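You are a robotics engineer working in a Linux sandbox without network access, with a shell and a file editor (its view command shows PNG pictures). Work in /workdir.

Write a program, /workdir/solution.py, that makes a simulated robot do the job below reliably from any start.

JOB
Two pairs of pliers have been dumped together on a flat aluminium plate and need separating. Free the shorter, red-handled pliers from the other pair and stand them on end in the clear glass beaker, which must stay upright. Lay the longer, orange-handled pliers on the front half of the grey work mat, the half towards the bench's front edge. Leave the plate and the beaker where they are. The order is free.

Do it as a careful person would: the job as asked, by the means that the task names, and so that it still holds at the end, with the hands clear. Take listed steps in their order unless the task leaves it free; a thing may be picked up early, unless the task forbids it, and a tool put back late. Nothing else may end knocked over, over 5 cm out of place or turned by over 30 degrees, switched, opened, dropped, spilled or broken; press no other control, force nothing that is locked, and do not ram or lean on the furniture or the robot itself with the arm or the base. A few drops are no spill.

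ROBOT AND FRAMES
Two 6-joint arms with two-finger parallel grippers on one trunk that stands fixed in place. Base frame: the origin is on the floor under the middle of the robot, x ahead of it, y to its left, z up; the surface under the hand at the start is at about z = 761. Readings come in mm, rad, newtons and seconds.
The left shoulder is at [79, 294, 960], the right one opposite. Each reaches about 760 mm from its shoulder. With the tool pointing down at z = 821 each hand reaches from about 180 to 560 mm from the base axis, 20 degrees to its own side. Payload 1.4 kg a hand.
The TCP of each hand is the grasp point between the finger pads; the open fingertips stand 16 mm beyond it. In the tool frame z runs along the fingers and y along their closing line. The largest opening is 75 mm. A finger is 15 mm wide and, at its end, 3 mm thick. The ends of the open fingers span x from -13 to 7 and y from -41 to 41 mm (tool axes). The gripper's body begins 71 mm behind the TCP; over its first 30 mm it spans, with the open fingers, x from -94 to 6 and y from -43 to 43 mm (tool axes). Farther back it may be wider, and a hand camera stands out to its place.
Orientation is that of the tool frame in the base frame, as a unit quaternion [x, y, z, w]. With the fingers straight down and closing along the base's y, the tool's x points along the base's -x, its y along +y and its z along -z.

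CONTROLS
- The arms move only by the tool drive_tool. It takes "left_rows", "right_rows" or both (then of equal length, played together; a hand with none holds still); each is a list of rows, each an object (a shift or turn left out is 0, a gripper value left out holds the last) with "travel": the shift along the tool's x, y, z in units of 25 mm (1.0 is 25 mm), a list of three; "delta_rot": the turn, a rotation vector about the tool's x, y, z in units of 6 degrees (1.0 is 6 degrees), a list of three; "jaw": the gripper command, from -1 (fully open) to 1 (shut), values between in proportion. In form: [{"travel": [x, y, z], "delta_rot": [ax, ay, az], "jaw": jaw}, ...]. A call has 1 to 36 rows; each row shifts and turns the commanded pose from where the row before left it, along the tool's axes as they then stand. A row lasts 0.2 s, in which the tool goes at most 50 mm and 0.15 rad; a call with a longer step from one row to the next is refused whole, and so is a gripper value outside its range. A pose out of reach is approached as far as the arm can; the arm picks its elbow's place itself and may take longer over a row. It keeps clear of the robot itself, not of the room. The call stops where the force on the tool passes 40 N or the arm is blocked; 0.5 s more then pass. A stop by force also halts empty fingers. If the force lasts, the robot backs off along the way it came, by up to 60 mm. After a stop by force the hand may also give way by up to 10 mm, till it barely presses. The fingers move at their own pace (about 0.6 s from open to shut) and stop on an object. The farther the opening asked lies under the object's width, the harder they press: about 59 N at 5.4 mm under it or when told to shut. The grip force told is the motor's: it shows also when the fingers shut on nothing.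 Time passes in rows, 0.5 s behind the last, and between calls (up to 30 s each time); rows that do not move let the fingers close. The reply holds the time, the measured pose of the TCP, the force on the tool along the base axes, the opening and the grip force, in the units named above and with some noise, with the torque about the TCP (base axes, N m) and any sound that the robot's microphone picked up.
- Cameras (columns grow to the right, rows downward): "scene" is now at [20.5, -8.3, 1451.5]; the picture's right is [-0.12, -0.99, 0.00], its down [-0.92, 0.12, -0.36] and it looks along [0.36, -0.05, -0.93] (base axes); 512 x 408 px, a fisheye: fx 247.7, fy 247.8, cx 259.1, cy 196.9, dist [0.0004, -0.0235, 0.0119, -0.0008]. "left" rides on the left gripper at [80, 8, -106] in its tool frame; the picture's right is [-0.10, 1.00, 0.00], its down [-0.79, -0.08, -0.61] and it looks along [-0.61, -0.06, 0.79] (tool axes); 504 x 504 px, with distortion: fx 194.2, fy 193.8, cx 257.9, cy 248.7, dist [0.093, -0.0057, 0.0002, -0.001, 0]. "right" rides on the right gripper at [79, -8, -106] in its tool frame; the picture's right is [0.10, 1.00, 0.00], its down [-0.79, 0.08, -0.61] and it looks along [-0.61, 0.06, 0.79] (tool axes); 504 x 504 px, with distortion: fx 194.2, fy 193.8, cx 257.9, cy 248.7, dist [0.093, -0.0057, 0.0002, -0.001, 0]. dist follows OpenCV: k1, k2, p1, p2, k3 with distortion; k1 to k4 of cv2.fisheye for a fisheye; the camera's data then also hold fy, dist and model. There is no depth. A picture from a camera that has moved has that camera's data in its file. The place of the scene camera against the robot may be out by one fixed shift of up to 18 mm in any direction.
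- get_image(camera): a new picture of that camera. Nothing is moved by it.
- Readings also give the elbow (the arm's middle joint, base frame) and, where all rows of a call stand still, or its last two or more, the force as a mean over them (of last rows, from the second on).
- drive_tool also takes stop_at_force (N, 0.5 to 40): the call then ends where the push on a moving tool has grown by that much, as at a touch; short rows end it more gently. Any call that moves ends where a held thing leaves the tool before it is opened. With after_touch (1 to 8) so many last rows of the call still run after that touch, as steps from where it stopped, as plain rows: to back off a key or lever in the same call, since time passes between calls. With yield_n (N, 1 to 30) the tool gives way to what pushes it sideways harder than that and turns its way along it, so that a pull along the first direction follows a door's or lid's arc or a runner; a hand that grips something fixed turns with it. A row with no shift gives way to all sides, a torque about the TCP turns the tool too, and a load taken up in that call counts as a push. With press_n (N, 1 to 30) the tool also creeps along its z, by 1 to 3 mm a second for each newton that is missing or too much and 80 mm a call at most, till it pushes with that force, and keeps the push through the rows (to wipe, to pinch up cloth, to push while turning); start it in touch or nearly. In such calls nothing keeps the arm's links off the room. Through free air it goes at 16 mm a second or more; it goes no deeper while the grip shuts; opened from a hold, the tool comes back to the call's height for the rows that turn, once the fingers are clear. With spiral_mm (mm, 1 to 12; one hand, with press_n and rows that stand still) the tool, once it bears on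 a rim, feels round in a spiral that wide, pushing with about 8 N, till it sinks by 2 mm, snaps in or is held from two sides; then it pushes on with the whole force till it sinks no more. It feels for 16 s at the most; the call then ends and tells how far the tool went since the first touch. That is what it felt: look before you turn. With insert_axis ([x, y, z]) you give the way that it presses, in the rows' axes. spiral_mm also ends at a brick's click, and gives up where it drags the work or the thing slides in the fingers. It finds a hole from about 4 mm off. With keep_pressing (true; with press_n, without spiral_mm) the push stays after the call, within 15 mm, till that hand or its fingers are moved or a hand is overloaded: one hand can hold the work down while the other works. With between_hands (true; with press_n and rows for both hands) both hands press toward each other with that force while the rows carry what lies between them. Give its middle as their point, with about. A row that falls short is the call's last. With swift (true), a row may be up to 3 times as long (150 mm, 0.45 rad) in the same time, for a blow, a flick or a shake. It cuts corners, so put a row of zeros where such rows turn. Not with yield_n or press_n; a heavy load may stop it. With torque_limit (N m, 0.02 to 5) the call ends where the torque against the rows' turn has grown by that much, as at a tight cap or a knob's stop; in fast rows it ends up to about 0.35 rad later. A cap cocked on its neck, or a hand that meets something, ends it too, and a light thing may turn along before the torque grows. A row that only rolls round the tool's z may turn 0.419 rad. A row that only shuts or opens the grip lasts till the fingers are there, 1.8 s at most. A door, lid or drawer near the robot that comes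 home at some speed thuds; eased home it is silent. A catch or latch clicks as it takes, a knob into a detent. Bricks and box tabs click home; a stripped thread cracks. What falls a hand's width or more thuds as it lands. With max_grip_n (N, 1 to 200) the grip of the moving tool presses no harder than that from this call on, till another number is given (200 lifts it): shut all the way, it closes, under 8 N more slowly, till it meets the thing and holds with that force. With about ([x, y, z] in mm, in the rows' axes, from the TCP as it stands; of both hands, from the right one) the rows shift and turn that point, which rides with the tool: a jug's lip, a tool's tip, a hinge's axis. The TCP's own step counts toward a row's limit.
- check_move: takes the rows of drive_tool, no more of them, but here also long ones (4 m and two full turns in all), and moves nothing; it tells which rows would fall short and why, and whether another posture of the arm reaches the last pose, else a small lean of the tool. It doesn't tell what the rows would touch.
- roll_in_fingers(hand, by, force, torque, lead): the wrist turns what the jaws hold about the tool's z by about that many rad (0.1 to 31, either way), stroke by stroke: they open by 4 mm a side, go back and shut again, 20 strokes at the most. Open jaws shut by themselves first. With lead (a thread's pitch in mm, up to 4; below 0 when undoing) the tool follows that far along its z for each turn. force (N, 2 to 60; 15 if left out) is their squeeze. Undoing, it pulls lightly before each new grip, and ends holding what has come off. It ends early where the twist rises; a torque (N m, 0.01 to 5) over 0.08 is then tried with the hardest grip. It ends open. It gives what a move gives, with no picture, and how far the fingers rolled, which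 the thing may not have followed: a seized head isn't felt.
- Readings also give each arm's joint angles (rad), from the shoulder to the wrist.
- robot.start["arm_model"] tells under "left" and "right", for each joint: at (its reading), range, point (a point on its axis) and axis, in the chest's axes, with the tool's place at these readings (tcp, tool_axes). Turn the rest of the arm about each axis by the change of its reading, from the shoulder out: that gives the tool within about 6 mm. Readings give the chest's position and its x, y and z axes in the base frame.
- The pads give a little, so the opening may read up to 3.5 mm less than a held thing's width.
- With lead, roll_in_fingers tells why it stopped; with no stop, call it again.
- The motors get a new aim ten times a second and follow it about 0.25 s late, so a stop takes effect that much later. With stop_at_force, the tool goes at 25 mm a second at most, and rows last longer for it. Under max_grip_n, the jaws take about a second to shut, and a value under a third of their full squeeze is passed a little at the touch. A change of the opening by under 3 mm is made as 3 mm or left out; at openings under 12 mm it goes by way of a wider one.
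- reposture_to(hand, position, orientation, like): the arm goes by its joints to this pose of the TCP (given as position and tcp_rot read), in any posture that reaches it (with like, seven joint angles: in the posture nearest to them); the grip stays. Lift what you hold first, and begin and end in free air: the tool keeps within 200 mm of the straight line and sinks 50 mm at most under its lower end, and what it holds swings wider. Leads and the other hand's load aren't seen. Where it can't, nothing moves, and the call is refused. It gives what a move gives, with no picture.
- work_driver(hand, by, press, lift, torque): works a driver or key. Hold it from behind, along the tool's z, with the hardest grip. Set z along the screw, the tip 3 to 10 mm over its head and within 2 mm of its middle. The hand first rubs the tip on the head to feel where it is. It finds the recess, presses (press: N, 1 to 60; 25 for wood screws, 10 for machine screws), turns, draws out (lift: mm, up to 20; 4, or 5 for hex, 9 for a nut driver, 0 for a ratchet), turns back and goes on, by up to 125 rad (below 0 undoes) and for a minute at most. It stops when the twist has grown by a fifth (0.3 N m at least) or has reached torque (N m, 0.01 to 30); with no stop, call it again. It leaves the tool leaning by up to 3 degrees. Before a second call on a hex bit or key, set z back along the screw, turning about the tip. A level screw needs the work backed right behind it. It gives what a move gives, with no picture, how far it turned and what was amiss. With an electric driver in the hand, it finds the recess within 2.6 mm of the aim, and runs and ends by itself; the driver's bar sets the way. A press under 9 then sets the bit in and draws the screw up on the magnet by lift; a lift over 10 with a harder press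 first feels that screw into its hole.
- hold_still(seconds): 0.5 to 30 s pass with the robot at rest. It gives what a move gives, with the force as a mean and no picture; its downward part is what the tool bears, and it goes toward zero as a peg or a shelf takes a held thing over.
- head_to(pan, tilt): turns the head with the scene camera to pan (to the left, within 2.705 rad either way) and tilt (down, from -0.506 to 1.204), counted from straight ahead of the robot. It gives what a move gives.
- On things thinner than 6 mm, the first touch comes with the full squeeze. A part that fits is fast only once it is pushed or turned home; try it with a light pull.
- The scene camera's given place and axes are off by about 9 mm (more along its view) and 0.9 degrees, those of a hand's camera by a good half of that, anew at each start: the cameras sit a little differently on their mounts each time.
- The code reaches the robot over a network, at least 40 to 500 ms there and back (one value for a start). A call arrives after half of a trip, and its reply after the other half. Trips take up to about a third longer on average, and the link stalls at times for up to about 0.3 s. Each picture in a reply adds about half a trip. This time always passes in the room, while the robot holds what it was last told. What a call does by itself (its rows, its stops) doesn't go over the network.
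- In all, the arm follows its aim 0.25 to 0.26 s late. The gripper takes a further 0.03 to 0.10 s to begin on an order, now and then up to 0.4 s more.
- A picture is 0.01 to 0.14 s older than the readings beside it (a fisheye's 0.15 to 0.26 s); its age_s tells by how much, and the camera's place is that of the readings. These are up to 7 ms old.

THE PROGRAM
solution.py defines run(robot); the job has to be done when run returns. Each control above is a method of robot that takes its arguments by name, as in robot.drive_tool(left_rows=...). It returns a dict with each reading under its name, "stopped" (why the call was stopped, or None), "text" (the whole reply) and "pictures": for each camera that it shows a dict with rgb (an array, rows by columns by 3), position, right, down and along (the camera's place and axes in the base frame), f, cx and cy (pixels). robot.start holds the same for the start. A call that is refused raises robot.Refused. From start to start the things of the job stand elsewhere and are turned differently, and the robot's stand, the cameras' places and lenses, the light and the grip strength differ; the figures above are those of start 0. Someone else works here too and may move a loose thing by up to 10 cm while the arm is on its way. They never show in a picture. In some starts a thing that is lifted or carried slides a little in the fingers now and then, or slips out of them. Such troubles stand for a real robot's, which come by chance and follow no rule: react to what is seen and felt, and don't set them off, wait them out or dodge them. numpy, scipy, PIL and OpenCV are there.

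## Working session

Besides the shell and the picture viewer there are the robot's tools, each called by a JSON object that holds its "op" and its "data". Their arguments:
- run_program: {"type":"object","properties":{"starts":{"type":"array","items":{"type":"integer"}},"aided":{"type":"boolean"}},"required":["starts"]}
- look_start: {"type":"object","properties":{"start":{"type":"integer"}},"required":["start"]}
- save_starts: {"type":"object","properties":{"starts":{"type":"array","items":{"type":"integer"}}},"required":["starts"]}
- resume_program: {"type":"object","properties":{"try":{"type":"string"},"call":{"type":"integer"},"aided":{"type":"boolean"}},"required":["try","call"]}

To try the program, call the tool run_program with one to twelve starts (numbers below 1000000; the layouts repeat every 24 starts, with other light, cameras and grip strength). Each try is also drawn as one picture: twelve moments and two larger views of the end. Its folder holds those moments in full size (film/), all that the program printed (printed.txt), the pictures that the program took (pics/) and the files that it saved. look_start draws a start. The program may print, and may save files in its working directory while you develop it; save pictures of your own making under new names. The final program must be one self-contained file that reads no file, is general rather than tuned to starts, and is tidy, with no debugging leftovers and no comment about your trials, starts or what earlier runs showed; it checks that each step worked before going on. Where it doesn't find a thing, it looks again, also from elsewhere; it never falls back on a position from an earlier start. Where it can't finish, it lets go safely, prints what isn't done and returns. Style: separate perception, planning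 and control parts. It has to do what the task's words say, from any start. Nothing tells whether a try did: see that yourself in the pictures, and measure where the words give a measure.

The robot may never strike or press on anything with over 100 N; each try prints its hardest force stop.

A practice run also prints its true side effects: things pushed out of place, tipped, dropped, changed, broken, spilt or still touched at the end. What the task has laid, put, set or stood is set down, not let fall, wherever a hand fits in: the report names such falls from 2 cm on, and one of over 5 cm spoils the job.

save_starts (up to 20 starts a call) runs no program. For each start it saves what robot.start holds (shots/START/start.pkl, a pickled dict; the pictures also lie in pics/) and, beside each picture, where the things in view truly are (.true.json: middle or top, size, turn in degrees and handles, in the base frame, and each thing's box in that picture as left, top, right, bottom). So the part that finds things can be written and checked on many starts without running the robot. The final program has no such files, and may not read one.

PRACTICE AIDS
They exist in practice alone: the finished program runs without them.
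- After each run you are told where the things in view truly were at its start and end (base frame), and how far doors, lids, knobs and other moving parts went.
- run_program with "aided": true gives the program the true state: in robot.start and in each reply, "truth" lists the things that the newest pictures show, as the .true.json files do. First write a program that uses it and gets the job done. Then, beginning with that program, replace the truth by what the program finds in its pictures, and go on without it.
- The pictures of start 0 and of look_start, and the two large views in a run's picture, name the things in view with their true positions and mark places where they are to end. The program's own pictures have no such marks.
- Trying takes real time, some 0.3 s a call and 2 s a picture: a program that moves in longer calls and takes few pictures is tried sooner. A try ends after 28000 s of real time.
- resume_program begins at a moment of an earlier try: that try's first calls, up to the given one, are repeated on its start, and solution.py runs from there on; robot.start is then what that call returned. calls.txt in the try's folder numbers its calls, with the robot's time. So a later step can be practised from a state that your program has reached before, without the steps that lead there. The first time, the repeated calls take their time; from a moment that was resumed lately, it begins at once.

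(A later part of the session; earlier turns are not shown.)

{"op": "run_program", "data": {"starts": [118,119,120,121,122,123,124,125,126,127,128,129]}}

```text
start 118: the program ran to its end; ended at 184 s after 132 calls; force stops 0; side effects: none; picture: runs/055_start118/film.png
truly, at the start (base frame, mm): pliers middle [420.0, 35.0, 789.0], turned -91.0 degrees; beaker top [333.0, -209.0, 765.0], turned 9.0 degrees; water pump pliers middle [420.0, 29.0, 777.0], turned -90.0 degrees; grey work mat top [630.0, 165.0, 762.0], turned -90.0 degrees; lab beaker middle [331.0, -209.0, 808.0], turned 9.0 degrees; aluminium cooling plate middle [420.0, 30.0, 765.0], turned -90.0 degrees; big fan flashlight button middle [590.0, 188.0, 910.0], slid to -0.0 (shut 0.0, open 1.0); nail brush middle [560.0, -185.0, 778.0], turned -85.0 degrees; big fan flashlight middle [623.0, 178.0, 882.0], turned 73.0 degrees; solder spool middle [591.0, -296.0, 782.0], turned -60.0 degrees; cotton swab middle [595.0, -95.0, 764.0], turned -10.0 degrees; big fan flashlight tail cap middle [624.0, 178.0, 772.0], turned 73.0 degrees; cotton swab middle [642.0, -194.0, 763.0], turned 4.0 degrees; cotton swab middle [646.0, -172.0, 763.0], turned -3.0 degrees; led board middle [650.0, -85.0, 764.0], turned -90.0 degrees; soldering iron middle [694.0, -380.0, 807.0], turned 0.0 degrees
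truly, at the end (base frame, mm): pliers middle [347.0, -204.0, 850.0], turned -135.0 degrees; beaker top [333.0, -209.0, 765.0], turned 9.0 degrees; water pump pliers middle [562.0, 299.0, 770.0], turned -92.0 degrees; grey work mat top [630.0, 165.0, 762.0], turned -90.0 degrees; lab beaker middle [331.0, -210.0, 808.0], turned 9.0 degrees; battery cell middle [582.0, 506.0, 799.0], turned -90.0 degrees; cell rack middle [565.0, 540.0, 776.0], turned -90.0 degrees; battery pack middle [620.0, 425.0, 816.0], turned 60.0 degrees; battery cell middle [582.0, 574.0, 799.0], turned -20.0 degrees; solder spool middle [591.0, -296.0, 782.0], turned -60.0 degrees; soldering iron cord middle [593.0, -500.0, 767.0]; big fan flashlight middle [623.0, 178.0, 882.0], turned 73.0 degrees
truly, parts that move: big fan flashlight button slides from 0 (shut) to 1 (open) mm: -0 at the start, -0 to -0 on the way, -0 at the end; fine tweezers arm turns from 0 (shut) to 2 (open) degrees: -0 at the start, -0 to -0 on the way, -0 at the end; big fan flashlight cooling fan turns from 0 (shut) to 360 (open) degrees: -0 at the start, -0 to -0 on the way, -0 at the end; charger lid turns from 0 (shut) to 105 (open) degrees: -0 at the start, -0 to -0 on the way, -0 at the end
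Setback: the red pliers have slipped out of the fingers.

start 119: the program ran to its end; ended at 154 s after 99 calls; force stops 0; side effects: none; picture: runs/055_start119/film.png
truly, at the start (base frame, mm): pliers middle [420.0, 35.0, 789.0], turned -91.0 degrees; water pump pliers middle [420.0, 29.0, 777.0], turned -90.0 degrees; grey work mat top [630.0, 165.0, 762.0], turned -90.0 degrees; lab beaker middle [396.0, -164.0, 808.0], turned -118.0 degrees; nail brush middle [560.0, -185.0, 778.0], turned -85.0 degrees; aluminium cooling plate middle [420.0, 30.0, 765.0], turned -90.0 degrees; solder spool middle [591.0, -296.0, 782.0], turned -60.0 degrees; cotton swab middle [595.0, -95.0, 764.0], turned -10.0 degrees; cotton swab middle [642.0, -194.0, 763.0], turned 4.0 degrees; cotton swab middle [646.0, -172.0, 763.0], turned -3.0 degrees; led board middle [650.0, -85.0, 764.0], turned -90.0 degrees; battery cell middle [582.0, 506.0, 799.0], turned -90.0 degrees; cell rack middle [565.0, 540.0, 776.0], turned -90.0 degrees; battery cell middle [582.0, 574.0, 799.0], turned -20.0 degrees; fine tweezers arm middle [684.0, -104.0, 765.0], turned to -0.0 degrees (shut 0.0, open 2.0); fine tweezers middle [693.0, -99.0, 763.0], turned 28.0 degrees
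truly, at the end (base frame, mm): pliers middle [404.0, -152.0, 850.0], turned -109.0 degrees; beaker top [395.0, -165.0, 765.0], turned -118.0 degrees; water pump pliers middle [569.0, 236.0, 770.0], turned -92.0 degrees; grey work mat top [630.0, 165.0, 762.0], turned -90.0 degrees; lab beaker middle [396.0, -164.0, 808.0], turned -118.0 degrees; battery cell middle [582.0, 506.0, 799.0], turned -90.0 degrees; cell rack middle [565.0, 540.0, 776.0], turned -90.0 degrees; battery pack middle [620.0, 425.0, 816.0], turned 60.0 degrees; solder spool middle [591.0, -296.0, 782.0], turned -60.0 degrees; battery cell middle [582.0, 574.0, 799.0], turned -20.0 degrees; soldering iron cord middle [593.0, -500.0, 767.0]; big fan flashlight middle [623.0, 178.0, 882.0], turned 73.0 degrees
truly, parts that move: fine tweezers arm turns from 0 (shut) to 2 (open) degrees: -0 at the start, -0 to -0 on the way, -0 at the end; big fan flashlight cooling fan turns from 0 (shut) to 360 (open) degrees: -0 at the start, -0 to -0 on the way, -0 at the end; big fan flashlight button slides from 0 (shut) to 1 (open) mm: -0 at the start, -0 to -0 on the way, -0 at the end; black tweezers arm turns from 0 (shut) to 4 (open) degrees: -0 at the start, -0 to -0 on the way, -0 at the end

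start 120: the program ran to its end; ended at 423 s after 269 calls; force stops 0; side effects: none; picture: runs/055_start120/film.png
truly, at the start (base frame, mm): pliers middle [320.0, 85.0, 789.0], turned -91.0 degrees; water pump pliers middle [320.0, 79.0, 777.0], turned -90.0 degrees; grey work mat top [530.0, 215.0, 762.0], turned -90.0 degrees; big fan flashlight button middle [490.0, 238.0, 910.0], slid to -0.0 (shut 0.0, open 1.0); big fan flashlight middle [523.0, 228.0, 882.0], turned 73.0 degrees; lab beaker middle [350.0, -191.0, 808.0], turned -6.0 degrees; aluminium cooling plate middle [320.0, 80.0, 765.0], turned -90.0 degrees; nail brush middle [460.0, -135.0, 778.0], turned -85.0 degrees; big fan flashlight tail cap middle [524.0, 228.0, 772.0], turned 73.0 degrees; cotton swab middle [495.0, -45.0, 764.0], turned -10.0 degrees; solder spool middle [491.0, -246.0, 782.0], turned -60.0 degrees; cotton swab middle [542.0, -144.0, 763.0], turned 4.0 degrees; cotton swab middle [546.0, -122.0, 763.0], turned -3.0 degrees; led board middle [550.0, -35.0, 764.0], turned -90.0 degrees; fine tweezers arm middle [584.0, -54.0, 765.0], turned to -0.0 degrees (shut 0.0, open 2.0); led board middle [590.0, -220.0, 762.0], turned -10.0 degrees
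truly, at the end (base frame, mm): pliers middle [366.0, -188.0, 851.0], turned 150.0 degrees; beaker top [352.0, -191.0, 765.0], turned -6.0 degrees; water pump pliers middle [475.0, 108.0, 770.0], turned -83.0 degrees; grey work mat top [530.0, 215.0, 762.0], turned -90.0 degrees; big fan flashlight middle [523.0, 228.0, 882.0], turned 73.0 degrees; lab beaker middle [350.0, -191.0, 808.0], turned -6.0 degrees; battery pack middle [520.0, 475.0, 816.0], turned 60.0 degrees; battery cell middle [482.0, 556.0, 799.0], turned -90.0 degrees; soldering iron cord middle [493.0, -450.0, 767.0]; alcohol bottle cap middle [475.0, -685.0, 894.0], turned -80.0 degrees; cell rack middle [465.0, 590.0, 776.0], turned -90.0 degrees; solder spool middle [491.0, -246.0, 782.0], turned -60.0 degrees; soldering iron middle [594.0, -330.0, 807.0], turned 0.0 degrees; alcohol bottle middle [475.0, -685.0, 830.0], turned -80.0 degrees; big fan flashlight tail cap middle [524.0, 228.0, 772.0], turned 73.0 degrees; solder station heat dial middle [579.0, -511.0, 795.0], turned to -120.0 degrees (shut -120.0, open 120.0)
truly, parts that move: big fan flashlight button slides from 0 (shut) to 1 (open) mm: -0 at the start, -0 to -0 on the way, -0 at the end; fine tweezers arm turns from 0 (shut) to 2 (open) degrees: -0 at the start, -0 to -0 on the way, -0 at the end; solder station heat dial turns from -120 (shut) to 120 (open) degrees: -120 at the start, -120 to -120 on the way, -120 at the end; solder station power switch turns from -12 (shut) to 12 (open) degrees: -12 at the start, -12 to -12 on the way, -12 at the end; charger lid turns from 0 (shut) to 105 (open) degrees: -0 at the start, -0 to -0 on the way, -0 at the end; big fan flashlight cooling fan turns from 0 (shut) to 360 (open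) degrees: -0 at the start, -0 to -0 on the way, -0 at the end; charger go key slides from 0 (shut) to 2 (open) mm: -0 at the start, -0 to -0 on the way, -0 at the end
Setback: the red pliers have slipped out of the fingers.
Setback: the red pliers have slipped out of the fingers.
Setback: the red pliers are not where they were.
Setback: the red pliers have slipped out of the fingers.

start 121: the program ran to its end; ended at 214 s after 120 calls; force stops 0; side effects: none; picture: runs/055_start121/film.png
truly, at the start (base frame, mm): pliers middle [420.0, 35.0, 789.0], turned -91.0 degrees; beaker top [321.0, -173.0, 765.0], turned 106.0 degrees; water pump pliers middle [420.0, 29.0, 777.0], turned -90.0 degrees; grey work mat top [630.0, 165.0, 762.0], turned -90.0 degrees; lab beaker middle [321.0, -175.0, 808.0], turned 106.0 degrees; aluminium cooling plate middle [420.0, 30.0, 765.0], turned -90.0 degrees; big fan flashlight middle [623.0, 178.0, 882.0], turned 73.0 degrees; nail brush middle [560.0, -185.0, 778.0], turned -85.0 degrees; big fan flashlight tail cap middle [624.0, 178.0, 772.0], turned 73.0 degrees; cotton swab middle [595.0, -95.0, 764.0], turned -10.0 degrees; solder spool middle [591.0, -296.0, 782.0], turned -60.0 degrees; cotton swab middle [642.0, -194.0, 763.0], turned 4.0 degrees; cotton swab middle [646.0, -172.0, 763.0], turned -3.0 degrees; led board middle [650.0, -85.0, 764.0], turned -90.0 degrees
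truly, at the end (base frame, mm): pliers middle [336.0, -175.0, 851.0], turned -143.0 degrees; beaker top [321.0, -173.0, 765.0], turned 106.0 degrees; water pump pliers middle [568.0, 190.0, 770.0], turned -93.0 degrees; grey work mat top [630.0, 165.0, 762.0], turned -90.0 degrees; lab beaker middle [322.0, -175.0, 808.0], turned 106.0 degrees; battery cell middle [582.0, 506.0, 799.0], turned -90.0 degrees; cell rack middle [565.0, 540.0, 776.0], turned -90.0 degrees; battery pack middle [620.0, 425.0, 816.0], turned 60.0 degrees; battery cell middle [582.0, 574.0, 799.0], turned -20.0 degrees; solder spool middle [591.0, -296.0, 782.0], turned -60.0 degrees; soldering iron cord middle [593.0, -500.0, 767.0]; big fan flashlight middle [623.0, 178.0, 882.0], turned 73.0 degrees
truly, parts that move: fine tweezers arm turns from 0 (shut) to 2 (open) degrees: -0 at the start, -0 to -0 on the way, -0 at the end; big fan flashlight button slides from 0 (shut) to 1 (open) mm: -0 at the start, -0 to -0 on the way, -0 at the end; big fan flashlight cooling fan turns from 0 (shut) to 360 (open) degrees: -0 at the start, -0 to -0 on the way, -0 at the end

start 122: the program ran to its end; ended at 179 s after 110 calls; force stops 0; side effects: none; picture: runs/055_start122/film.png
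truly, at the start (base frame, mm): pliers middle [320.0, 135.0, 789.0], turned -91.0 degrees; beaker top [383.0, -226.0, 765.0], turned 64.0 degrees; water pump pliers middle [320.0, 129.0, 777.0], turned -90.0 degrees; grey work mat top [530.0, 265.0, 762.0], turned -90.0 degrees; big fan flashlight cooling fan middle [487.0, 289.0, 940.0], turned to -0.0 degrees (shut 0.0, open 360.0); big fan flashlight button middle [490.0, 288.0, 910.0], slid to -0.0 (shut 0.0, open 1.0); big fan flashlight middle [523.0, 278.0, 882.0], turned 73.0 degrees; lab beaker middle [382.0, -228.0, 808.0], turned 64.0 degrees; nail brush middle [460.0, -85.0, 778.0], turned -85.0 degrees; aluminium cooling plate middle [320.0, 130.0, 765.0], turned -90.0 degrees; cotton swab middle [495.0, 5.0, 764.0], turned -10.0 degrees; solder spool middle [491.0, -196.0, 782.0], turned -60.0 degrees; big fan flashlight tail cap middle [524.0, 278.0, 772.0], turned 73.0 degrees; cotton swab middle [542.0, -94.0, 763.0], turned 4.0 degrees; cotton swab middle [546.0, -72.0, 763.0], turned -3.0 degrees; led board middle [550.0, 15.0, 764.0], turned -90.0 degrees
truly, at the end (base frame, mm): pliers middle [392.0, -215.0, 850.0], turned -117.0 degrees; beaker top [383.0, -226.0, 765.0], turned 64.0 degrees; water pump pliers middle [471.0, 207.0, 770.0], turned 93.0 degrees; grey work mat top [530.0, 265.0, 762.0], turned -90.0 degrees; big fan flashlight middle [523.0, 278.0, 882.0], turned 73.0 degrees; lab beaker middle [382.0, -228.0, 808.0], turned 64.0 degrees; alcohol bottle cap middle [475.0, -635.0, 894.0], turned -80.0 degrees; soldering iron cord middle [493.0, -400.0, 767.0]; battery pack middle [520.0, 525.0, 816.0], turned 60.0 degrees; alcohol bottle middle [475.0, -635.0, 830.0], turned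 -80.0 degrees; battery cell middle [482.0, 606.0, 799.0], turned -90.0 degrees; aluminium cooling plate middle [320.0, 130.0, 765.0], turned -90.0 degrees; big fan flashlight tail cap middle [524.0, 278.0, 772.0], turned 73.0 degrees; cell rack middle [465.0, 640.0, 776.0], turned -90.0 degrees; solder spool middle [491.0, -196.0, 782.0], turned -60.0 degrees; soldering iron middle [594.0, -280.0, 807.0], turned 0.0 degrees
truly, parts that move: big fan flashlight cooling fan turns from 0 (shut) to 360 (open) degrees: -0 at the start, -0 to -0 on the way, -0 at the end; big fan flashlight button slides from 0 (shut) to 1 (open) mm: -0 at the start, -0 to -0 on the way, -0 at the end; solder station heat dial turns from -120 (shut) to 120 (open) degrees: -120 at the start, -120 to -120 on the way, -120 at the end; fine tweezers arm turns from 0 (shut) to 2 (open) degrees: -0 at the start, -0 to -0 on the way, -0 at the end

start 123: the program ran to its end; ended at 286 s after 175 calls; force stops 0; side effects: none; picture: runs/055_start123/film.png
truly, at the start (base frame, mm): pliers middle [320.0, 135.0, 789.0], turned -91.0 degrees; beaker top [315.0, -146.0, 765.0], turned 155.0 degrees; water pump pliers middle [320.0, 129.0, 777.0], turned -90.0 degrees; grey work mat top [530.0, 265.0, 762.0], turned -90.0 degrees; lab beaker middle [317.0, -147.0, 808.0], turned 155.0 degrees; big fan flashlight cooling fan middle [487.0, 289.0, 940.0], turned to -0.0 degrees (shut 0.0, open 360.0); big fan flashlight button middle [490.0, 288.0, 910.0], slid to -0.0 (shut 0.0, open 1.0); nail brush middle [460.0, -85.0, 778.0], turned -85.0 degrees; big fan flashlight middle [523.0, 278.0, 882.0], turned 73.0 degrees; solder spool middle [491.0, -196.0,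 782.0], turned -60.0 degrees; aluminium cooling plate middle [320.0, 130.0, 765.0], turned -90.0 degrees; cotton swab middle [495.0, 5.0, 764.0], turned -10.0 degrees; cotton swab middle [542.0, -94.0, 763.0], turned 4.0 degrees; cotton swab middle [546.0, -72.0, 763.0], turned -3.0 degrees; led board middle [550.0, 15.0, 764.0], turned -90.0 degrees; big fan flashlight tail cap middle [524.0, 278.0, 772.0], turned 73.0 degrees
truly, at the end (base frame, mm): pliers middle [330.0, -146.0, 850.0], turned -156.0 degrees; beaker top [315.0, -146.0, 765.0], turned 155.0 degrees; water pump pliers middle [475.0, 201.0, 770.0], turned 93.0 degrees; grey work mat top [530.0, 265.0, 762.0], turned -90.0 degrees; big fan flashlight middle [523.0, 278.0, 882.0], turned 73.0 degrees; alcohol bottle cap middle [475.0, -635.0, 894.0], turned -80.0 degrees; soldering iron cord middle [493.0, -400.0, 767.0]; lab beaker middle [317.0, -147.0, 808.0], turned 155.0 degrees; battery pack middle [520.0, 525.0, 816.0], turned 60.0 degrees; alcohol bottle middle [475.0, -635.0, 830.0], turned -80.0 degrees; battery cell middle [482.0, 606.0, 799.0], turned -90.0 degrees; aluminium cooling plate middle [320.0, 130.0, 765.0], turned -90.0 degrees; big fan flashlight tail cap middle [524.0, 278.0, 772.0], turned 73.0 degrees; cell rack middle [465.0, 640.0, 776.0], turned -90.0 degrees; solder spool middle [491.0, -196.0, 782.0], turned -60.0 degrees; soldering iron middle [594.0, -280.0, 807.0], turned 0.0 degrees
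truly, parts that move: big fan flashlight cooling fan turns from 0 (shut) to 360 (open) degrees: -0 at the start, -0 to -0 on the way, -0 at the end; big fan flashlight button slides from 0 (shut) to 1 (open) mm: -0 at the start, -0 to -0 on the way, -0 at the end; fine tweezers arm turns from 0 (shut) to 2 (open) degrees: -0 at the start, -0 to -0 on the way, -0 at the end; solder station heat dial turns from -120 (shut) to 120 (open) degrees: -120 at the start, -120 to -120 on the way, -120 at the end
Setback: the red pliers have come loose in the fingers.
Setback: the pliers have shifted in the fingers.
Setback: the red pliers have come loose in the fingers.

start 124: the program ran to its end; ended at 1027 s after 665 calls; force stops 0; side effects: none; picture: runs/055_start124/film.png
truly, at the start (base frame, mm): pliers middle [370.0, 35.0, 789.0], turned -91.0 degrees; beaker top [412.0, -258.0, 765.0], turned -101.0 degrees; water pump pliers middle [370.0, 29.0, 777.0], turned -90.0 degrees; grey work mat top [580.0, 165.0, 762.0], turned -90.0 degrees; lab beaker middle [412.0, -256.0, 808.0], turned -101.0 degrees; nail brush middle [510.0, -185.0, 778.0], turned -85.0 degrees; solder spool middle [541.0, -296.0, 782.0], turned -60.0 degrees; aluminium cooling plate middle [370.0, 30.0, 765.0], turned -90.0 degrees; cotton swab middle [545.0, -95.0, 764.0], turned -10.0 degrees; big fan flashlight button middle [540.0, 188.0, 910.0], slid to -0.0 (shut 0.0, open 1.0); cotton swab middle [592.0, -194.0, 763.0], turned 4.0 degrees; cotton swab middle [596.0, -172.0, 763.0], turned -3.0 degrees; big fan flashlight middle [573.0, 178.0, 882.0], turned 73.0 degrees; led board middle [600.0, -85.0, 764.0], turned -90.0 degrees; fine tweezers arm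 middle [634.0, -104.0, 765.0], turned to -0.0 degrees (shut 0.0, open 2.0); led board middle [640.0, -270.0, 762.0], turned -10.0 degrees
truly, at the end (base frame, mm): pliers middle [403.0, -266.0, 849.0], turned 24.0 degrees; beaker top [412.0, -258.0, 765.0], turned -101.0 degrees; water pump pliers middle [518.0, 295.0, 770.0], turned -92.0 degrees; grey work mat top [580.0, 165.0, 762.0], turned -90.0 degrees; lab beaker middle [412.0, -256.0, 808.0], turned -101.0 degrees; battery cell middle [532.0, 506.0, 799.0], turned -90.0 degrees; battery pack middle [570.0, 425.0, 816.0], turned 60.0 degrees; cell rack middle [515.0, 540.0, 776.0], turned -90.0 degrees; solder spool middle [541.0, -296.0, 782.0], turned -60.0 degrees; battery cell middle [532.0, 574.0, 799.0], turned -20.0 degrees; soldering iron cord middle [543.0, -500.0, 767.0]; big fan flashlight middle [573.0, 178.0, 882.0], turned 73.0 degrees; nail brush middle [510.0, -185.0, 778.0], turned -85.0 degrees; soldering iron middle [644.0, -380.0, 807.0], turned 0.0 degrees; alcohol bottle cap middle [525.0, -735.0, 894.0], turned -80.0 degrees; charger lid middle [638.0, 580.0, 871.0], turned to -0.0 degrees (shut 0.0, open 105.0)
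truly, parts that move: big fan flashlight button slides from 0 (shut) to 1 (open) mm: -0 at the start, -0 to -0 on the way, -0 at the end; fine tweezers arm turns from 0 (shut) to 2 (open) degrees: -0 at the start, -0 to -0 on the way, -0 at the end; charger lid turns from 0 (shut) to 105 (open) degrees: -0 at the start, -0 to -0 on the way, -0 at the end; big fan flashlight cooling fan turns from 0 (shut) to 360 (open) degrees: -0 at the start, -0 to -0 on the way, -0 at the end; charger go key slides from 0 (shut) to 2 (open) mm: -0 at the start, -0 to -0 on the way, -0 at the end
Setback: the red pliers have slipped out of the fingers.
Setback: the fingers do not get round the red pliers.
Setback: the red pliers have slipped out of the fingers.
Setback: the fingers did not shut on the red pliers alone.
Setback: the fingers did not shut on the red pliers alone.
Setback: the fingers did not shut on the red pliers alone.
Setback: the fingers did not shut on the red pliers alone.
Setback: the fingers did not shut on the red pliers alone.
Setback: the red pliers have slipped out of the fingers.
Setback: the fingers do not get round the red pliers.
Setback: the fingers did not shut on the red pliers alone.
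Setback: the fingers did not shut on the red pliers alone.
Setback: the pliers have shifted in the fingers.
Setback: the hand is held up on its way.
Setback: the pliers have shifted in the fingers.
Setback: no hand has a useful grip on the red pliers.
Setback: no hand has a useful grip on the red pliers.
Setback: the orange pliers have slipped out of the fingers.
Setback: the orange pliers have slipped out of the fingers.

start 125: the program ran to its end; ended at 423 s after 179 calls; force stops 0; side effects: none; picture: runs/055_start125/film.png
truly, at the start (base frame, mm): pliers middle [370.0, 85.0, 789.0], turned -91.0 degrees; beaker top [338.0, -135.0, 765.0], turned 69.0 degrees; water pump pliers middle [370.0, 79.0, 777.0], turned -90.0 degrees; grey work mat top [580.0, 215.0, 762.0], turned -90.0 degrees; lab beaker middle [337.0, -137.0, 808.0], turned 69.0 degrees; aluminium cooling plate middle [370.0, 80.0, 765.0], turned -90.0 degrees; big fan flashlight button middle [540.0, 238.0, 910.0], slid to -0.0 (shut 0.0, open 1.0); big fan flashlight middle [573.0, 228.0, 882.0], turned 73.0 degrees; nail brush middle [510.0, -135.0, 778.0], turned -85.0 degrees; solder spool middle [541.0, -246.0, 782.0], turned -60.0 degrees; cotton swab middle [545.0, -45.0, 764.0], turned -10.0 degrees; big fan flashlight tail cap middle [574.0, 228.0, 772.0], turned 73.0 degrees; cotton swab middle [592.0, -144.0, 763.0], turned 4.0 degrees; cotton swab middle [596.0, -122.0, 763.0], turned -3.0 degrees; led board middle [600.0, -35.0, 764.0], turned -90.0 degrees; fine tweezers arm middle [634.0, -54.0, 765.0], turned to -0.0 degrees (shut 0.0, open 2.0)
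truly, at the end (base frame, mm): pliers middle [349.0, -134.0, 851.0], turned -171.0 degrees; beaker top [338.0, -136.0, 765.0], turned 69.0 degrees; water pump pliers middle [345.0, 79.0, 777.0], turned -77.0 degrees; grey work mat top [580.0, 215.0, 762.0], turned -90.0 degrees; lab beaker middle [338.0, -137.0, 808.0], turned 69.0 degrees; big fan flashlight middle [573.0, 228.0, 882.0], turned 73.0 degrees; battery pack middle [570.0, 475.0, 816.0], turned 60.0 degrees; battery cell middle [532.0, 556.0, 799.0], turned -90.0 degrees; soldering iron cord middle [543.0, -450.0, 767.0]; cell rack middle [515.0, 590.0, 776.0], turned -90.0 degrees; solder spool middle [541.0, -246.0, 782.0], turned -60.0 degrees; battery cell middle [532.0, 624.0, 799.0], turned -20.0 degrees; soldering iron middle [644.0, -330.0, 807.0], turned 0.0 degrees; aluminium cooling plate middle [370.0, 80.0, 765.0], turned -90.0 degrees; alcohol bottle middle [525.0, -685.0, 830.0], turned -80.0 degrees; nail brush middle [510.0, -135.0, 778.0], turned -85.0 degrees
truly, parts that move: big fan flashlight button slides from 0 (shut) to 1 (open) mm: -0 at the start, -0 to -0 on the way, -0 at the end; fine tweezers arm turns from 0 (shut) to 2 (open) degrees: -0 at the start, -0 to -0 on the way, -0 at the end; big fan flashlight cooling fan turns from 0 (shut) to 360 (open) degrees: -0 at the start, -0 to -0 on the way, -0 at the end
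Setback: the orange pliers are not where they were.
Setback: the orange pliers are not where they were.
Setback: the orange pliers are not where they were.
Setback: the orange pliers are not where they were.
Setback: the orange pliers are not where they were.
Setback: the orange pliers are not where they were.
Setback: the orange pliers are not where they were.
Setback: the orange pliers are not where they were.
Setback: the orange pliers are not where they were.
Setback: no hand has a useful grip on the orange pliers.
Setback: no hand has a useful grip on the orange pliers.
Setback: no hand has a useful grip on the orange pliers.
Setback: no hand has a useful grip on the orange pliers.
Setback: no hand has a useful grip on the orange pliers.
Setback: no hand has a useful grip on the orange pliers.
Setback: no hand has a useful grip on the orange pliers.
Setback: no hand has a useful grip on the orange pliers.
Setback: no hand has a useful grip on the orange pliers.
Setback: no hand has a useful grip on the orange pliers.
Setback: no hand has a useful grip on the orange pliers.
Setback: no hand has a useful grip on the orange pliers.
Setback: no hand has a useful grip on the orange pliers.
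Setback: no hand has a useful grip on the orange pliers.
Setback: no hand has a useful grip on the orange pliers.
Setback: no hand has a useful grip on the orange pliers.
Not done: the orange pliers do not lie on the mat's front half.

start 126: the program ran to its end; ended at 157 s after 125 calls; force stops 0; side effects: none; picture: runs/055_start126/film.png
truly, at the start (base frame, mm): pliers middle [370.0, 85.0, 789.0], turned -91.0 degrees; beaker top [293.0, -127.0, 765.0], turned -137.0 degrees; water pump pliers middle [370.0, 79.0, 777.0], turned -90.0 degrees; grey work mat top [580.0, 215.0, 762.0], turned -90.0 degrees; lab beaker middle [294.0, -126.0, 808.0], turned -137.0 degrees; aluminium cooling plate middle [370.0, 80.0, 765.0], turned -90.0 degrees; big fan flashlight middle [573.0, 228.0, 882.0], turned 73.0 degrees; nail brush middle [510.0, -135.0, 778.0], turned -85.0 degrees; big fan flashlight tail cap middle [574.0, 228.0, 772.0], turned 73.0 degrees; cotton swab middle [545.0, -45.0, 764.0], turned -10.0 degrees; solder spool middle [541.0, -246.0, 782.0], turned -60.0 degrees; led board middle [600.0, -35.0, 764.0], turned -90.0 degrees; cotton swab middle [596.0, -122.0, 763.0], turned -3.0 degrees; cotton swab middle [592.0, -144.0, 763.0], turned 4.0 degrees; fine tweezers arm middle [634.0, -54.0, 765.0], turned to -0.0 degrees (shut 0.0, open 2.0); fine tweezers middle [643.0, -49.0, 763.0], turned 28.0 degrees
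truly, at the end (base frame, mm): pliers middle [305.0, -122.0, 848.0], turned -145.0 degrees; beaker top [293.0, -127.0, 765.0], turned -137.0 degrees; water pump pliers middle [531.0, 105.0, 770.0], turned -83.0 degrees; grey work mat top [580.0, 215.0, 762.0], turned -90.0 degrees; lab beaker middle [294.0, -126.0, 808.0], turned -137.0 degrees; big fan flashlight middle [573.0, 228.0, 882.0], turned 73.0 degrees; battery pack middle [570.0, 475.0, 816.0], turned 60.0 degrees; battery cell middle [532.0, 556.0, 799.0], turned -90.0 degrees; soldering iron cord middle [543.0, -450.0, 767.0]; alcohol bottle cap middle [525.0, -685.0, 894.0], turned -80.0 degrees; cell rack middle [515.0, 590.0, 776.0], turned -90.0 degrees; solder spool middle [541.0, -246.0, 782.0], turned -60.0 degrees; battery cell middle [532.0, 624.0, 799.0], turned -20.0 degrees; alcohol bottle middle [525.0, -685.0, 830.0], turned -80.0 degrees; soldering iron middle [644.0, -330.0, 807.0], turned 0.0 degrees; aluminium cooling plate middle [370.0, 80.0, 765.0], turned -90.0 degrees
truly, parts that move: fine tweezers arm turns from 0 (shut) to 2 (open) degrees: -0 at the start, -0 to -0 on the way, -0 at the end; big fan flashlight button slides from 0 (shut) to 1 (open) mm: -0 at the start, -0 to -0 on the way, -0 at the end; big fan flashlight cooling fan turns from 0 (shut) to 360 (open) degrees: -0 at the start, -0 to -0 on the way, -0 at the end

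start 127: the program ran to its end; ended at 454 s after 277 calls; force stops 0; side effects: none; picture: runs/055_start127/film.png
truly, at the start (base frame, mm): pliers middle [320.0, 35.0, 789.0], turned -91.0 degrees; beaker top [271.0, -194.0, 765.0], turned -42.0 degrees; water pump pliers middle [320.0, 29.0, 777.0], turned -90.0 degrees; grey work mat top [530.0, 165.0, 762.0], turned -90.0 degrees; big fan flashlight button middle [490.0, 188.0, 910.0], slid to -0.0 (shut 0.0, open 1.0); lab beaker middle [270.0, -193.0, 808.0], turned -42.0 degrees; big fan flashlight middle [523.0, 178.0, 882.0], turned 73.0 degrees; aluminium cooling plate middle [320.0, 30.0, 765.0], turned -90.0 degrees; nail brush middle [460.0, -185.0, 778.0], turned -85.0 degrees; cotton swab middle [495.0, -95.0, 764.0], turned -10.0 degrees; big fan flashlight tail cap middle [524.0, 178.0, 772.0], turned 73.0 degrees; solder spool middle [491.0, -296.0, 782.0], turned -60.0 degrees; cotton swab middle [546.0, -172.0, 763.0], turned -3.0 degrees; cotton swab middle [542.0, -194.0, 763.0], turned 4.0 degrees; led board middle [550.0, -85.0, 764.0], turned -90.0 degrees; fine tweezers arm middle [584.0, -104.0, 765.0], turned to -0.0 degrees (shut 0.0, open 2.0)
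truly, at the end (base frame, mm): pliers middle [285.0, -194.0, 849.0], turned 137.0 degrees; water pump pliers middle [509.0, 66.0, 770.0], turned 112.0 degrees; grey work mat top [530.0, 165.0, 762.0], turned -90.0 degrees; lab beaker middle [270.0, -193.0, 808.0], turned -42.0 degrees; battery cell middle [482.0, 506.0, 799.0], turned -90.0 degrees; battery pack middle [520.0, 425.0, 816.0], turned 60.0 degrees; cell rack middle [465.0, 540.0, 776.0], turned -90.0 degrees; solder spool middle [491.0, -296.0, 782.0], turned -60.0 degrees; battery cell middle [482.0, 574.0, 799.0], turned -20.0 degrees; soldering iron cord middle [493.0, -500.0, 767.0]; big fan flashlight middle [523.0, 178.0, 882.0], turned 73.0 degrees; soldering iron middle [594.0, -380.0, 807.0], turned 0.0 degrees; nail brush middle [460.0, -185.0, 778.0], turned -85.0 degrees; charger lid middle [588.0, 580.0, 871.0], turned to -0.0 degrees (shut 0.0, open 105.0); soldering iron stand middle [590.0, -380.0, 788.0], turned -90.0 degrees; solder station heat dial middle [579.0, -561.0, 795.0], turned to -120.0 degrees (shut -120.0, open 120.0)
truly, parts that move: big fan flashlight button slides from 0 (shut) to 1 (open) mm: -0 at the start, -0 to -0 on the way, -0 at the end; fine tweezers arm turns from 0 (shut) to 2 (open) degrees: -0 at the start, -0 to -0 on the way, -0 at the end; charger go key slides from 0 (shut) to 2 (open) mm: -0 at the start, -0 to -0 on the way, -0 at the end; charger lid turns from 0 (shut) to 105 (open) degrees: -0 at the start, -0 to -0 on the way, -0 at the end; big fan flashlight cooling fan turns from 0 (shut) to 360 (open) degrees: -0 at the start, -0 to -0 on the way, -0 at the end; solder station heat dial turns from -120 (shut) to 120 (open) degrees: -120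 at the start, -120 to -120 on the way, -120 at the end
Setback: the red pliers have slipped out of the fingers.
Setback: the red pliers have come loose in the fingers.
Setback: the red pliers have slipped out of the fingers.
Setback: the red pliers have slipped out of the fingers.
Setback: the orange pliers are not where they were.
Setback: the orange pliers have slipped out of the fingers.

start 128: the program ran to its end; ended at 177 s after 130 calls; force stops 0; side effects: none; picture: runs/055_start128/film.png
truly, at the start (base frame, mm): pliers middle [370.0, 35.0, 789.0], turned -91.0 degrees; beaker top [381.0, -206.0, 765.0], turned 113.0 degrees; water pump pliers middle [370.0, 29.0, 777.0], turned -90.0 degrees; grey work mat top [580.0, 165.0, 762.0], turned -90.0 degrees; lab beaker middle [382.0, -208.0, 808.0], turned 113.0 degrees; aluminium cooling plate middle [370.0, 30.0, 765.0], turned -90.0 degrees; big fan flashlight button middle [540.0, 188.0, 910.0], slid to -0.0 (shut 0.0, open 1.0); big fan flashlight middle [573.0, 178.0, 882.0], turned 73.0 degrees; nail brush middle [510.0, -185.0, 778.0], turned -85.0 degrees; cotton swab middle [545.0, -95.0, 764.0], turned -10.0 degrees; big fan flashlight tail cap middle [574.0, 178.0, 772.0], turned 73.0 degrees; solder spool middle [541.0, -296.0, 782.0], turned -60.0 degrees; cotton swab middle [592.0, -194.0, 763.0], turned 4.0 degrees; cotton swab middle [596.0, -172.0, 763.0], turned -3.0 degrees; led board middle [600.0, -85.0, 764.0], turned -90.0 degrees; fine tweezers arm middle [634.0, -104.0, 765.0], turned to -0.0 degrees (shut 0.0, open 2.0)
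truly, at the end (base frame, mm): pliers middle [392.0, -198.0, 849.0], turned -108.0 degrees; beaker top [381.0, -206.0, 765.0], turned 113.0 degrees; water pump pliers middle [528.0, 55.0, 770.0], turned -83.0 degrees; grey work mat top [580.0, 165.0, 762.0], turned -90.0 degrees; lab beaker middle [382.0, -208.0, 808.0], turned 113.0 degrees; battery cell middle [532.0, 506.0, 799.0], turned -90.0 degrees; battery pack middle [570.0, 425.0, 816.0], turned 60.0 degrees; cell rack middle [515.0, 540.0, 776.0], turned -90.0 degrees; solder spool middle [541.0, -296.0, 782.0], turned -60.0 degrees; battery cell middle [532.0, 574.0, 799.0], turned -20.0 degrees; big fan flashlight middle [573.0, 178.0, 882.0], turned 73.0 degrees; soldering iron cord middle [543.0, -500.0, 767.0]; nail brush middle [510.0, -185.0, 778.0], turned -85.0 degrees; soldering iron middle [644.0, -380.0, 807.0], turned 0.0 degrees; charger lid middle [638.0, 580.0, 871.0], turned to -0.0 degrees (shut 0.0, open 105.0)
truly, parts that move: big fan flashlight button slides from 0 (shut) to 1 (open) mm: -0 at the start, -0 to -0 on the way, -0 at the end; fine tweezers arm turns from 0 (shut) to 2 (open) degrees: -0 at the start, -0 to -0 on the way, -0 at the end; charger go key slides from 0 (shut) to 2 (open) mm: -0 at the start, -0 to -0 on the way, -0 at the end; big fan flashlight cooling fan turns from 0 (shut) to 360 (open) degrees: -0 at the start, -0 to -0 on the way, -0 at the end; charger lid turns from 0 (shut) to 105 (open) degrees: -0 at the start, -0 to -0 on the way, -0 at the end

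start 129: the program ran to its end; ended at 175 s after 112 calls; force stops 0; side effects: none; picture: runs/055_start129/film.png
truly, at the start (base frame, mm): pliers middle [370.0, 135.0, 789.0], turned -91.0 degrees; beaker top [305.0, -120.0, 765.0], turned -64.0 degrees; water pump pliers middle [370.0, 129.0, 777.0], turned -90.0 degrees; grey work mat top [580.0, 265.0, 762.0], turned -90.0 degrees; lab beaker middle [304.0, -118.0, 808.0], turned -64.0 degrees; aluminium cooling plate middle [370.0, 130.0, 765.0], turned -90.0 degrees; big fan flashlight button middle [540.0, 288.0, 910.0], slid to -0.0 (shut 0.0, open 1.0); nail brush middle [510.0, -85.0, 778.0], turned -85.0 degrees; big fan flashlight middle [573.0, 278.0, 882.0], turned 73.0 degrees; cotton swab middle [545.0, 5.0, 764.0], turned -10.0 degrees; solder spool middle [541.0, -196.0, 782.0], turned -60.0 degrees; cotton swab middle [592.0, -94.0, 763.0], turned 4.0 degrees; cotton swab middle [596.0, -72.0, 763.0], turned -3.0 degrees; big fan flashlight tail cap middle [574.0, 278.0, 772.0], turned 73.0 degrees; led board middle [600.0, 15.0, 764.0], turned -90.0 degrees; fine tweezers arm middle [634.0, -4.0, 765.0], turned to -0.0 degrees (shut 0.0, open 2.0)
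truly, at the end (base frame, mm): pliers middle [319.0, -116.0, 851.0], turned 173.0 degrees; beaker top [305.0, -120.0, 765.0], turned -64.0 degrees; water pump pliers middle [522.0, 341.0, 770.0], turned -93.0 degrees; grey work mat top [580.0, 265.0, 762.0], turned -90.0 degrees; big fan flashlight middle [573.0, 278.0, 882.0], turned 73.0 degrees; lab beaker middle [304.0, -119.0, 808.0], turned -64.0 degrees; alcohol bottle cap middle [525.0, -635.0, 894.0], turned -80.0 degrees; soldering iron cord middle [543.0, -400.0, 767.0]; battery pack middle [570.0, 525.0, 816.0], turned 60.0 degrees; aluminium cooling plate middle [371.0, 130.0, 765.0], turned -90.0 degrees; battery cell middle [532.0, 606.0, 799.0], turned -90.0 degrees; alcohol bottle middle [525.0, -635.0, 830.0], turned -80.0 degrees; big fan flashlight tail cap middle [574.0, 278.0, 772.0], turned 73.0 degrees; cell rack middle [515.0, 640.0, 776.0], turned -90.0 degrees; solder spool middle [541.0, -196.0, 782.0], turned -60.0 degrees; soldering iron middle [644.0, -280.0, 807.0], turned 0.0 degrees
truly, parts that move: big fan flashlight button slides from 0 (shut) to 1 (open) mm: -0 at the start, -0 to -0 on the way, -0 at the end; fine tweezers arm turns from 0 (shut) to 2 (open) degrees: -0 at the start, -0 to -0 on the way, -0 at the end; solder station heat dial turns from -120 (shut) to 120 (open) degrees: -120 at the start, -120 to -120 on the way, -120 at the end; big fan flashlight cooling fan turns from 0 (shut) to 360 (open) degrees: -0 at the start, -0 to -0 on the way, -0 at the end; black tweezers arm turns from 0 (shut) to 4 (open) degrees: -0 at the start, -0 to -0 on the way, -0 at the end
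```

```bash
cd /workdir; ls runs/055_start125/pics | grep -v json | tr '\n' ' '; cat dev/mont.py; grep -vn "drive_tool" runs/055_start125/calls.txt | sed -n 14,50p | tr '\n' ';'
```

```text
000_left.png 000_right.png 000_scene.png 005_scene.png 008_left.png 012_left.png 017_left.png 023_left.png 030_left.png 035_left.png 039_left.png 046_left.png 048_left.png 061_left.png 069_scene.png 072_left.png 075_left.png 082_scene.png 085_left.png 091_left.png 097_scene.png 100_left.png 103_left.png 109_scene.png 112_left.png 115_left.png 121_scene.png 124_left.png 127_left.png 133_scene.png 136_left.png 139_left.png 145_scene.png 148_left.png 151_scene.png 154_left.png 157_left.png 162_scene.png 164_left.png 171_left.png 175_scene.png 177_scene.png 179_scene.png 181_scene.png 183_scene.png 185_scene.png 187_scene.png 189_scene.png 191_scene.png 193_scene.png 195_scene.png 197_scene.png 199_scene.png 201_scene.png 203_scene.png 205_scene.png 207_scene.png import sys
from PIL import Image, ImageDraw
cols,size=int(sys.argv[1]),int(sys.argv[2]); box=eval(sys.argv[3]); fs=sys.argv[4:]
h=int(size*(box[3]-box[1])/(box[2]-box[0]))
M=Image.new('RGB',(cols*size,h*((len(fs)+cols-1)//cols)))
for i,f in enumerate(fs):
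    im=Image.open(f).convert('RGB').crop(box).resize((size,h),Image.LANCZOS)
    ImageDraw.Draw(im).text((4,4),f.split('/')[-1],fill='yellow'); M.paste(im,(i%cols*size,i//cols*h))
M.save('/workdir/dev/a.png')
58:58 78.0 s get_image;60:60 89.0 s get_image;63:63 92.5 s get_image;67:67 100.5 s head_to;68:68 100.6 s get_image;70:70 113.5 s get_image;76:76 118.7 s get_image;79:79 128.6 s head_to;80:80 128.7 s get_image;82:82 143.0 s get_image;85:85 145.9 s get_image;89:89 156.9 s head_to;90:90 156.9 s get_image;92:92 171.0 s get_image;95:95 174.2 s get_image;99:99 185.0 s head_to;100:100 185.1 s get_image;102:102 196.4 s get_image;105:105 199.1 s get_image;109:109 210.1 s head_to;110:110 210.2 s get_image;112:112 222.3 s get_image;115:115 224.9 s get_image;119:119 235.8 s head_to;120:120 235.8 s get_image;122:122 251.6 s get_image;124:124 260.1 s head_to;125:125 260.1 s get_image;127:127 275.2 s get_image;130:130 277.9 s get_image;134:134 289.0 s head_to;135:135 289.0 s get_image;137:137 300.4 s get_image;143:143 305.5 s get_image;146:146 315.6 s head_to;147:147 315.6 s get_image;148:148 321.4 s head_to;
```

```bash
cd /workdir/runs/055_start125/pics && python /workdir/dev/mont.py 3 504 "(0,0,504,504)" 069_scene.png 072_left.png 075_left.png 082_scene.png 085_left.png 091_left.png
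```

```text
(no output)
```

View /workdir/dev/a.png

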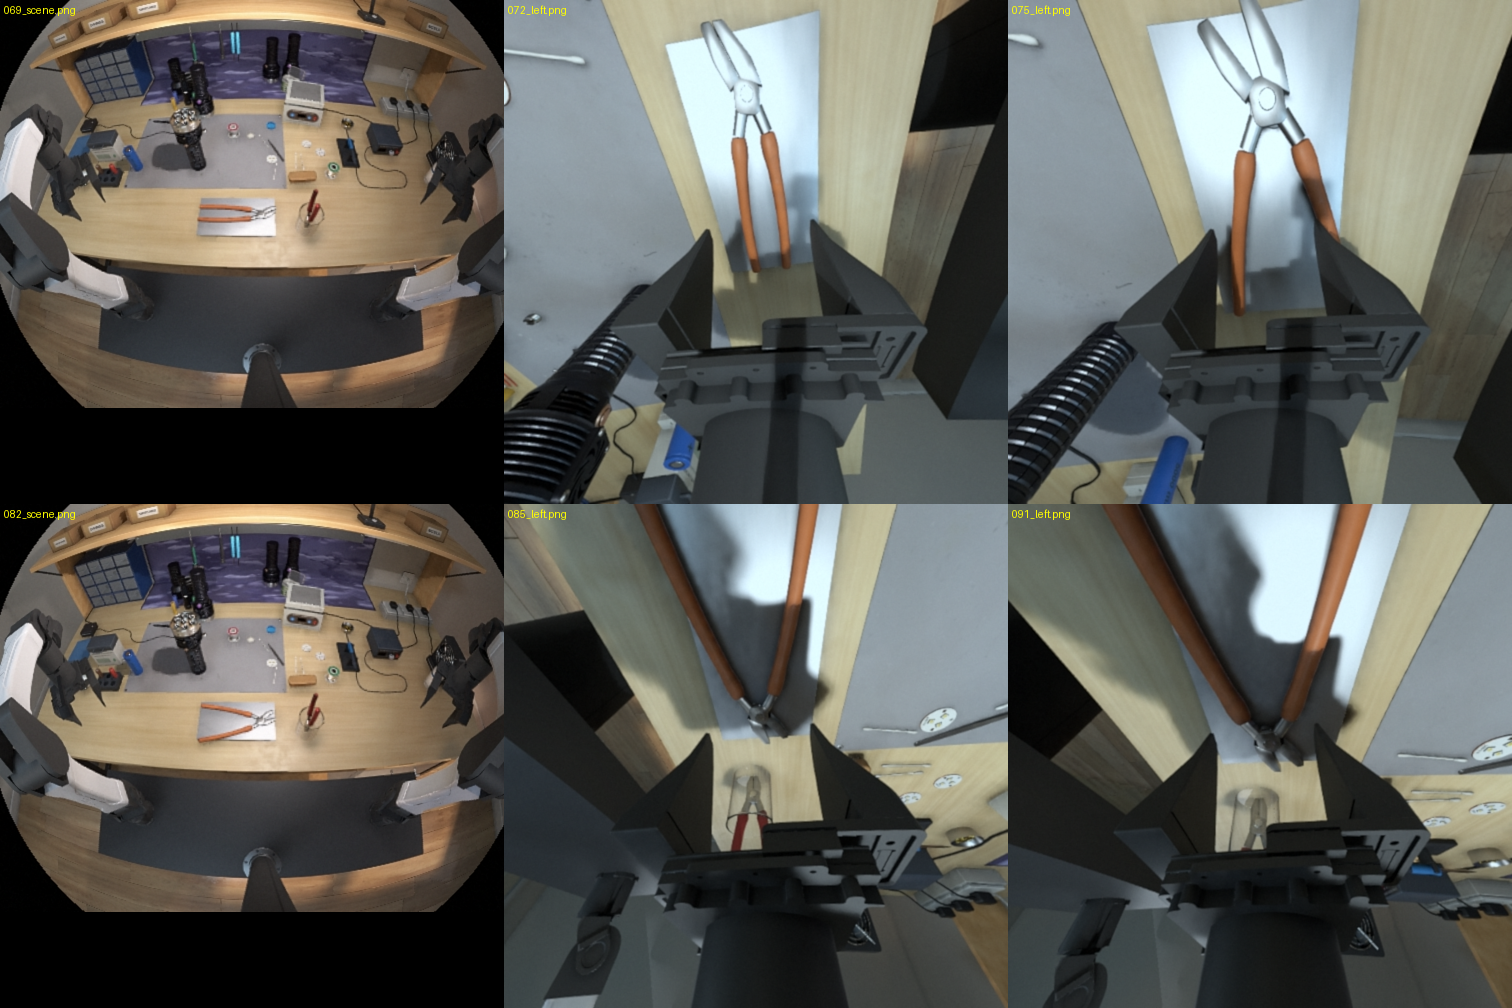

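```bash
cd /workdir && cat dev/few.sh; dev/few.sh 6
```

```text
#!/bin/bash
cd /workdir; cat src/p*.py > solution.py; echo "FEW=${1:-6}" >> solution.py; cat dev/dbg.py >> solution.py; python -m py_compile solution.py
```

{"op": "resume_program", "data": {"try": "055_start125", "call": 78}}

```text
start 125: the program ran to its end; ended at 290 s after 65 calls; force stops 0; side effects: none; picture: runs/056_start125/film.png
truly, at the start (base frame, mm): pliers middle [370.0, 85.0, 789.0], turned -91.0 degrees; beaker top [338.0, -135.0, 765.0], turned 69.0 degrees; water pump pliers middle [370.0, 79.0, 777.0], turned -90.0 degrees; grey work mat top [580.0, 215.0, 762.0], turned -90.0 degrees; lab beaker middle [337.0, -137.0, 808.0], turned 69.0 degrees; aluminium cooling plate middle [370.0, 80.0, 765.0], turned -90.0 degrees; big fan flashlight button middle [540.0, 238.0, 910.0], slid to -0.0 (shut 0.0, open 1.0); big fan flashlight middle [573.0, 228.0, 882.0], turned 73.0 degrees; nail brush middle [510.0, -135.0, 778.0], turned -85.0 degrees; solder spool middle [541.0, -246.0, 782.0], turned -60.0 degrees; cotton swab middle [545.0, -45.0, 764.0], turned -10.0 degrees; big fan flashlight tail cap middle [574.0, 228.0, 772.0], turned 73.0 degrees; cotton swab middle [592.0, -144.0, 763.0], turned 4.0 degrees; cotton swab middle [596.0, -122.0, 763.0], turned -3.0 degrees; led board middle [600.0, -35.0, 764.0], turned -90.0 degrees; fine tweezers arm middle [634.0, -54.0, 765.0], turned to -0.0 degrees (shut 0.0, open 2.0)
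truly, at the end (base frame, mm): pliers middle [349.0, -134.0, 851.0], turned -171.0 degrees; beaker top [338.0, -136.0, 765.0], turned 69.0 degrees; water pump pliers middle [345.0, 79.0, 777.0], turned -77.0 degrees; grey work mat top [580.0, 215.0, 762.0], turned -90.0 degrees; lab beaker middle [338.0, -137.0, 808.0], turned 69.0 degrees; big fan flashlight middle [573.0, 228.0, 882.0], turned 73.0 degrees; battery pack middle [570.0, 475.0, 816.0], turned 60.0 degrees; battery cell middle [532.0, 556.0, 799.0], turned -90.0 degrees; soldering iron cord middle [543.0, -450.0, 767.0]; cell rack middle [515.0, 590.0, 776.0], turned -90.0 degrees; alcohol bottle cap middle [525.0, -685.0, 894.0], turned -80.0 degrees; solder spool middle [541.0, -246.0, 782.0], turned -60.0 degrees; battery cell middle [532.0, 624.0, 799.0], turned -20.0 degrees; aluminium cooling plate middle [370.0, 80.0, 765.0], turned -90.0 degrees; soldering iron middle [644.0, -330.0, 807.0], turned 0.0 degrees; alcohol bottle middle [525.0, -685.0, 830.0], turned -80.0 degrees
truly, parts that move: big fan flashlight button slides from 0 (shut) to 1 (open) mm: -0 at the start, -0 to -0 on the way, -0 at the end; fine tweezers arm turns from 0 (shut) to 2 (open) degrees: -0 at the start, -0 to -0 on the way, -0 at the end; big fan flashlight cooling fan turns from 0 (shut) to 360 (open) degrees: -0 at the start, -0 to -0 on the way, -0 at the end
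145 Setback: the orange pliers are not where they were.
173 Setback: the orange pliers are not where they were.
201 Setback: the orange pliers are not where they were.
228 Setback: the orange pliers are not where they were.
257 Setback: the orange pliers are not where they were.
282 Setback: the orange pliers are not where they were.
290 Not done: the orange pliers do not lie on the mat's front half.
T 290
```

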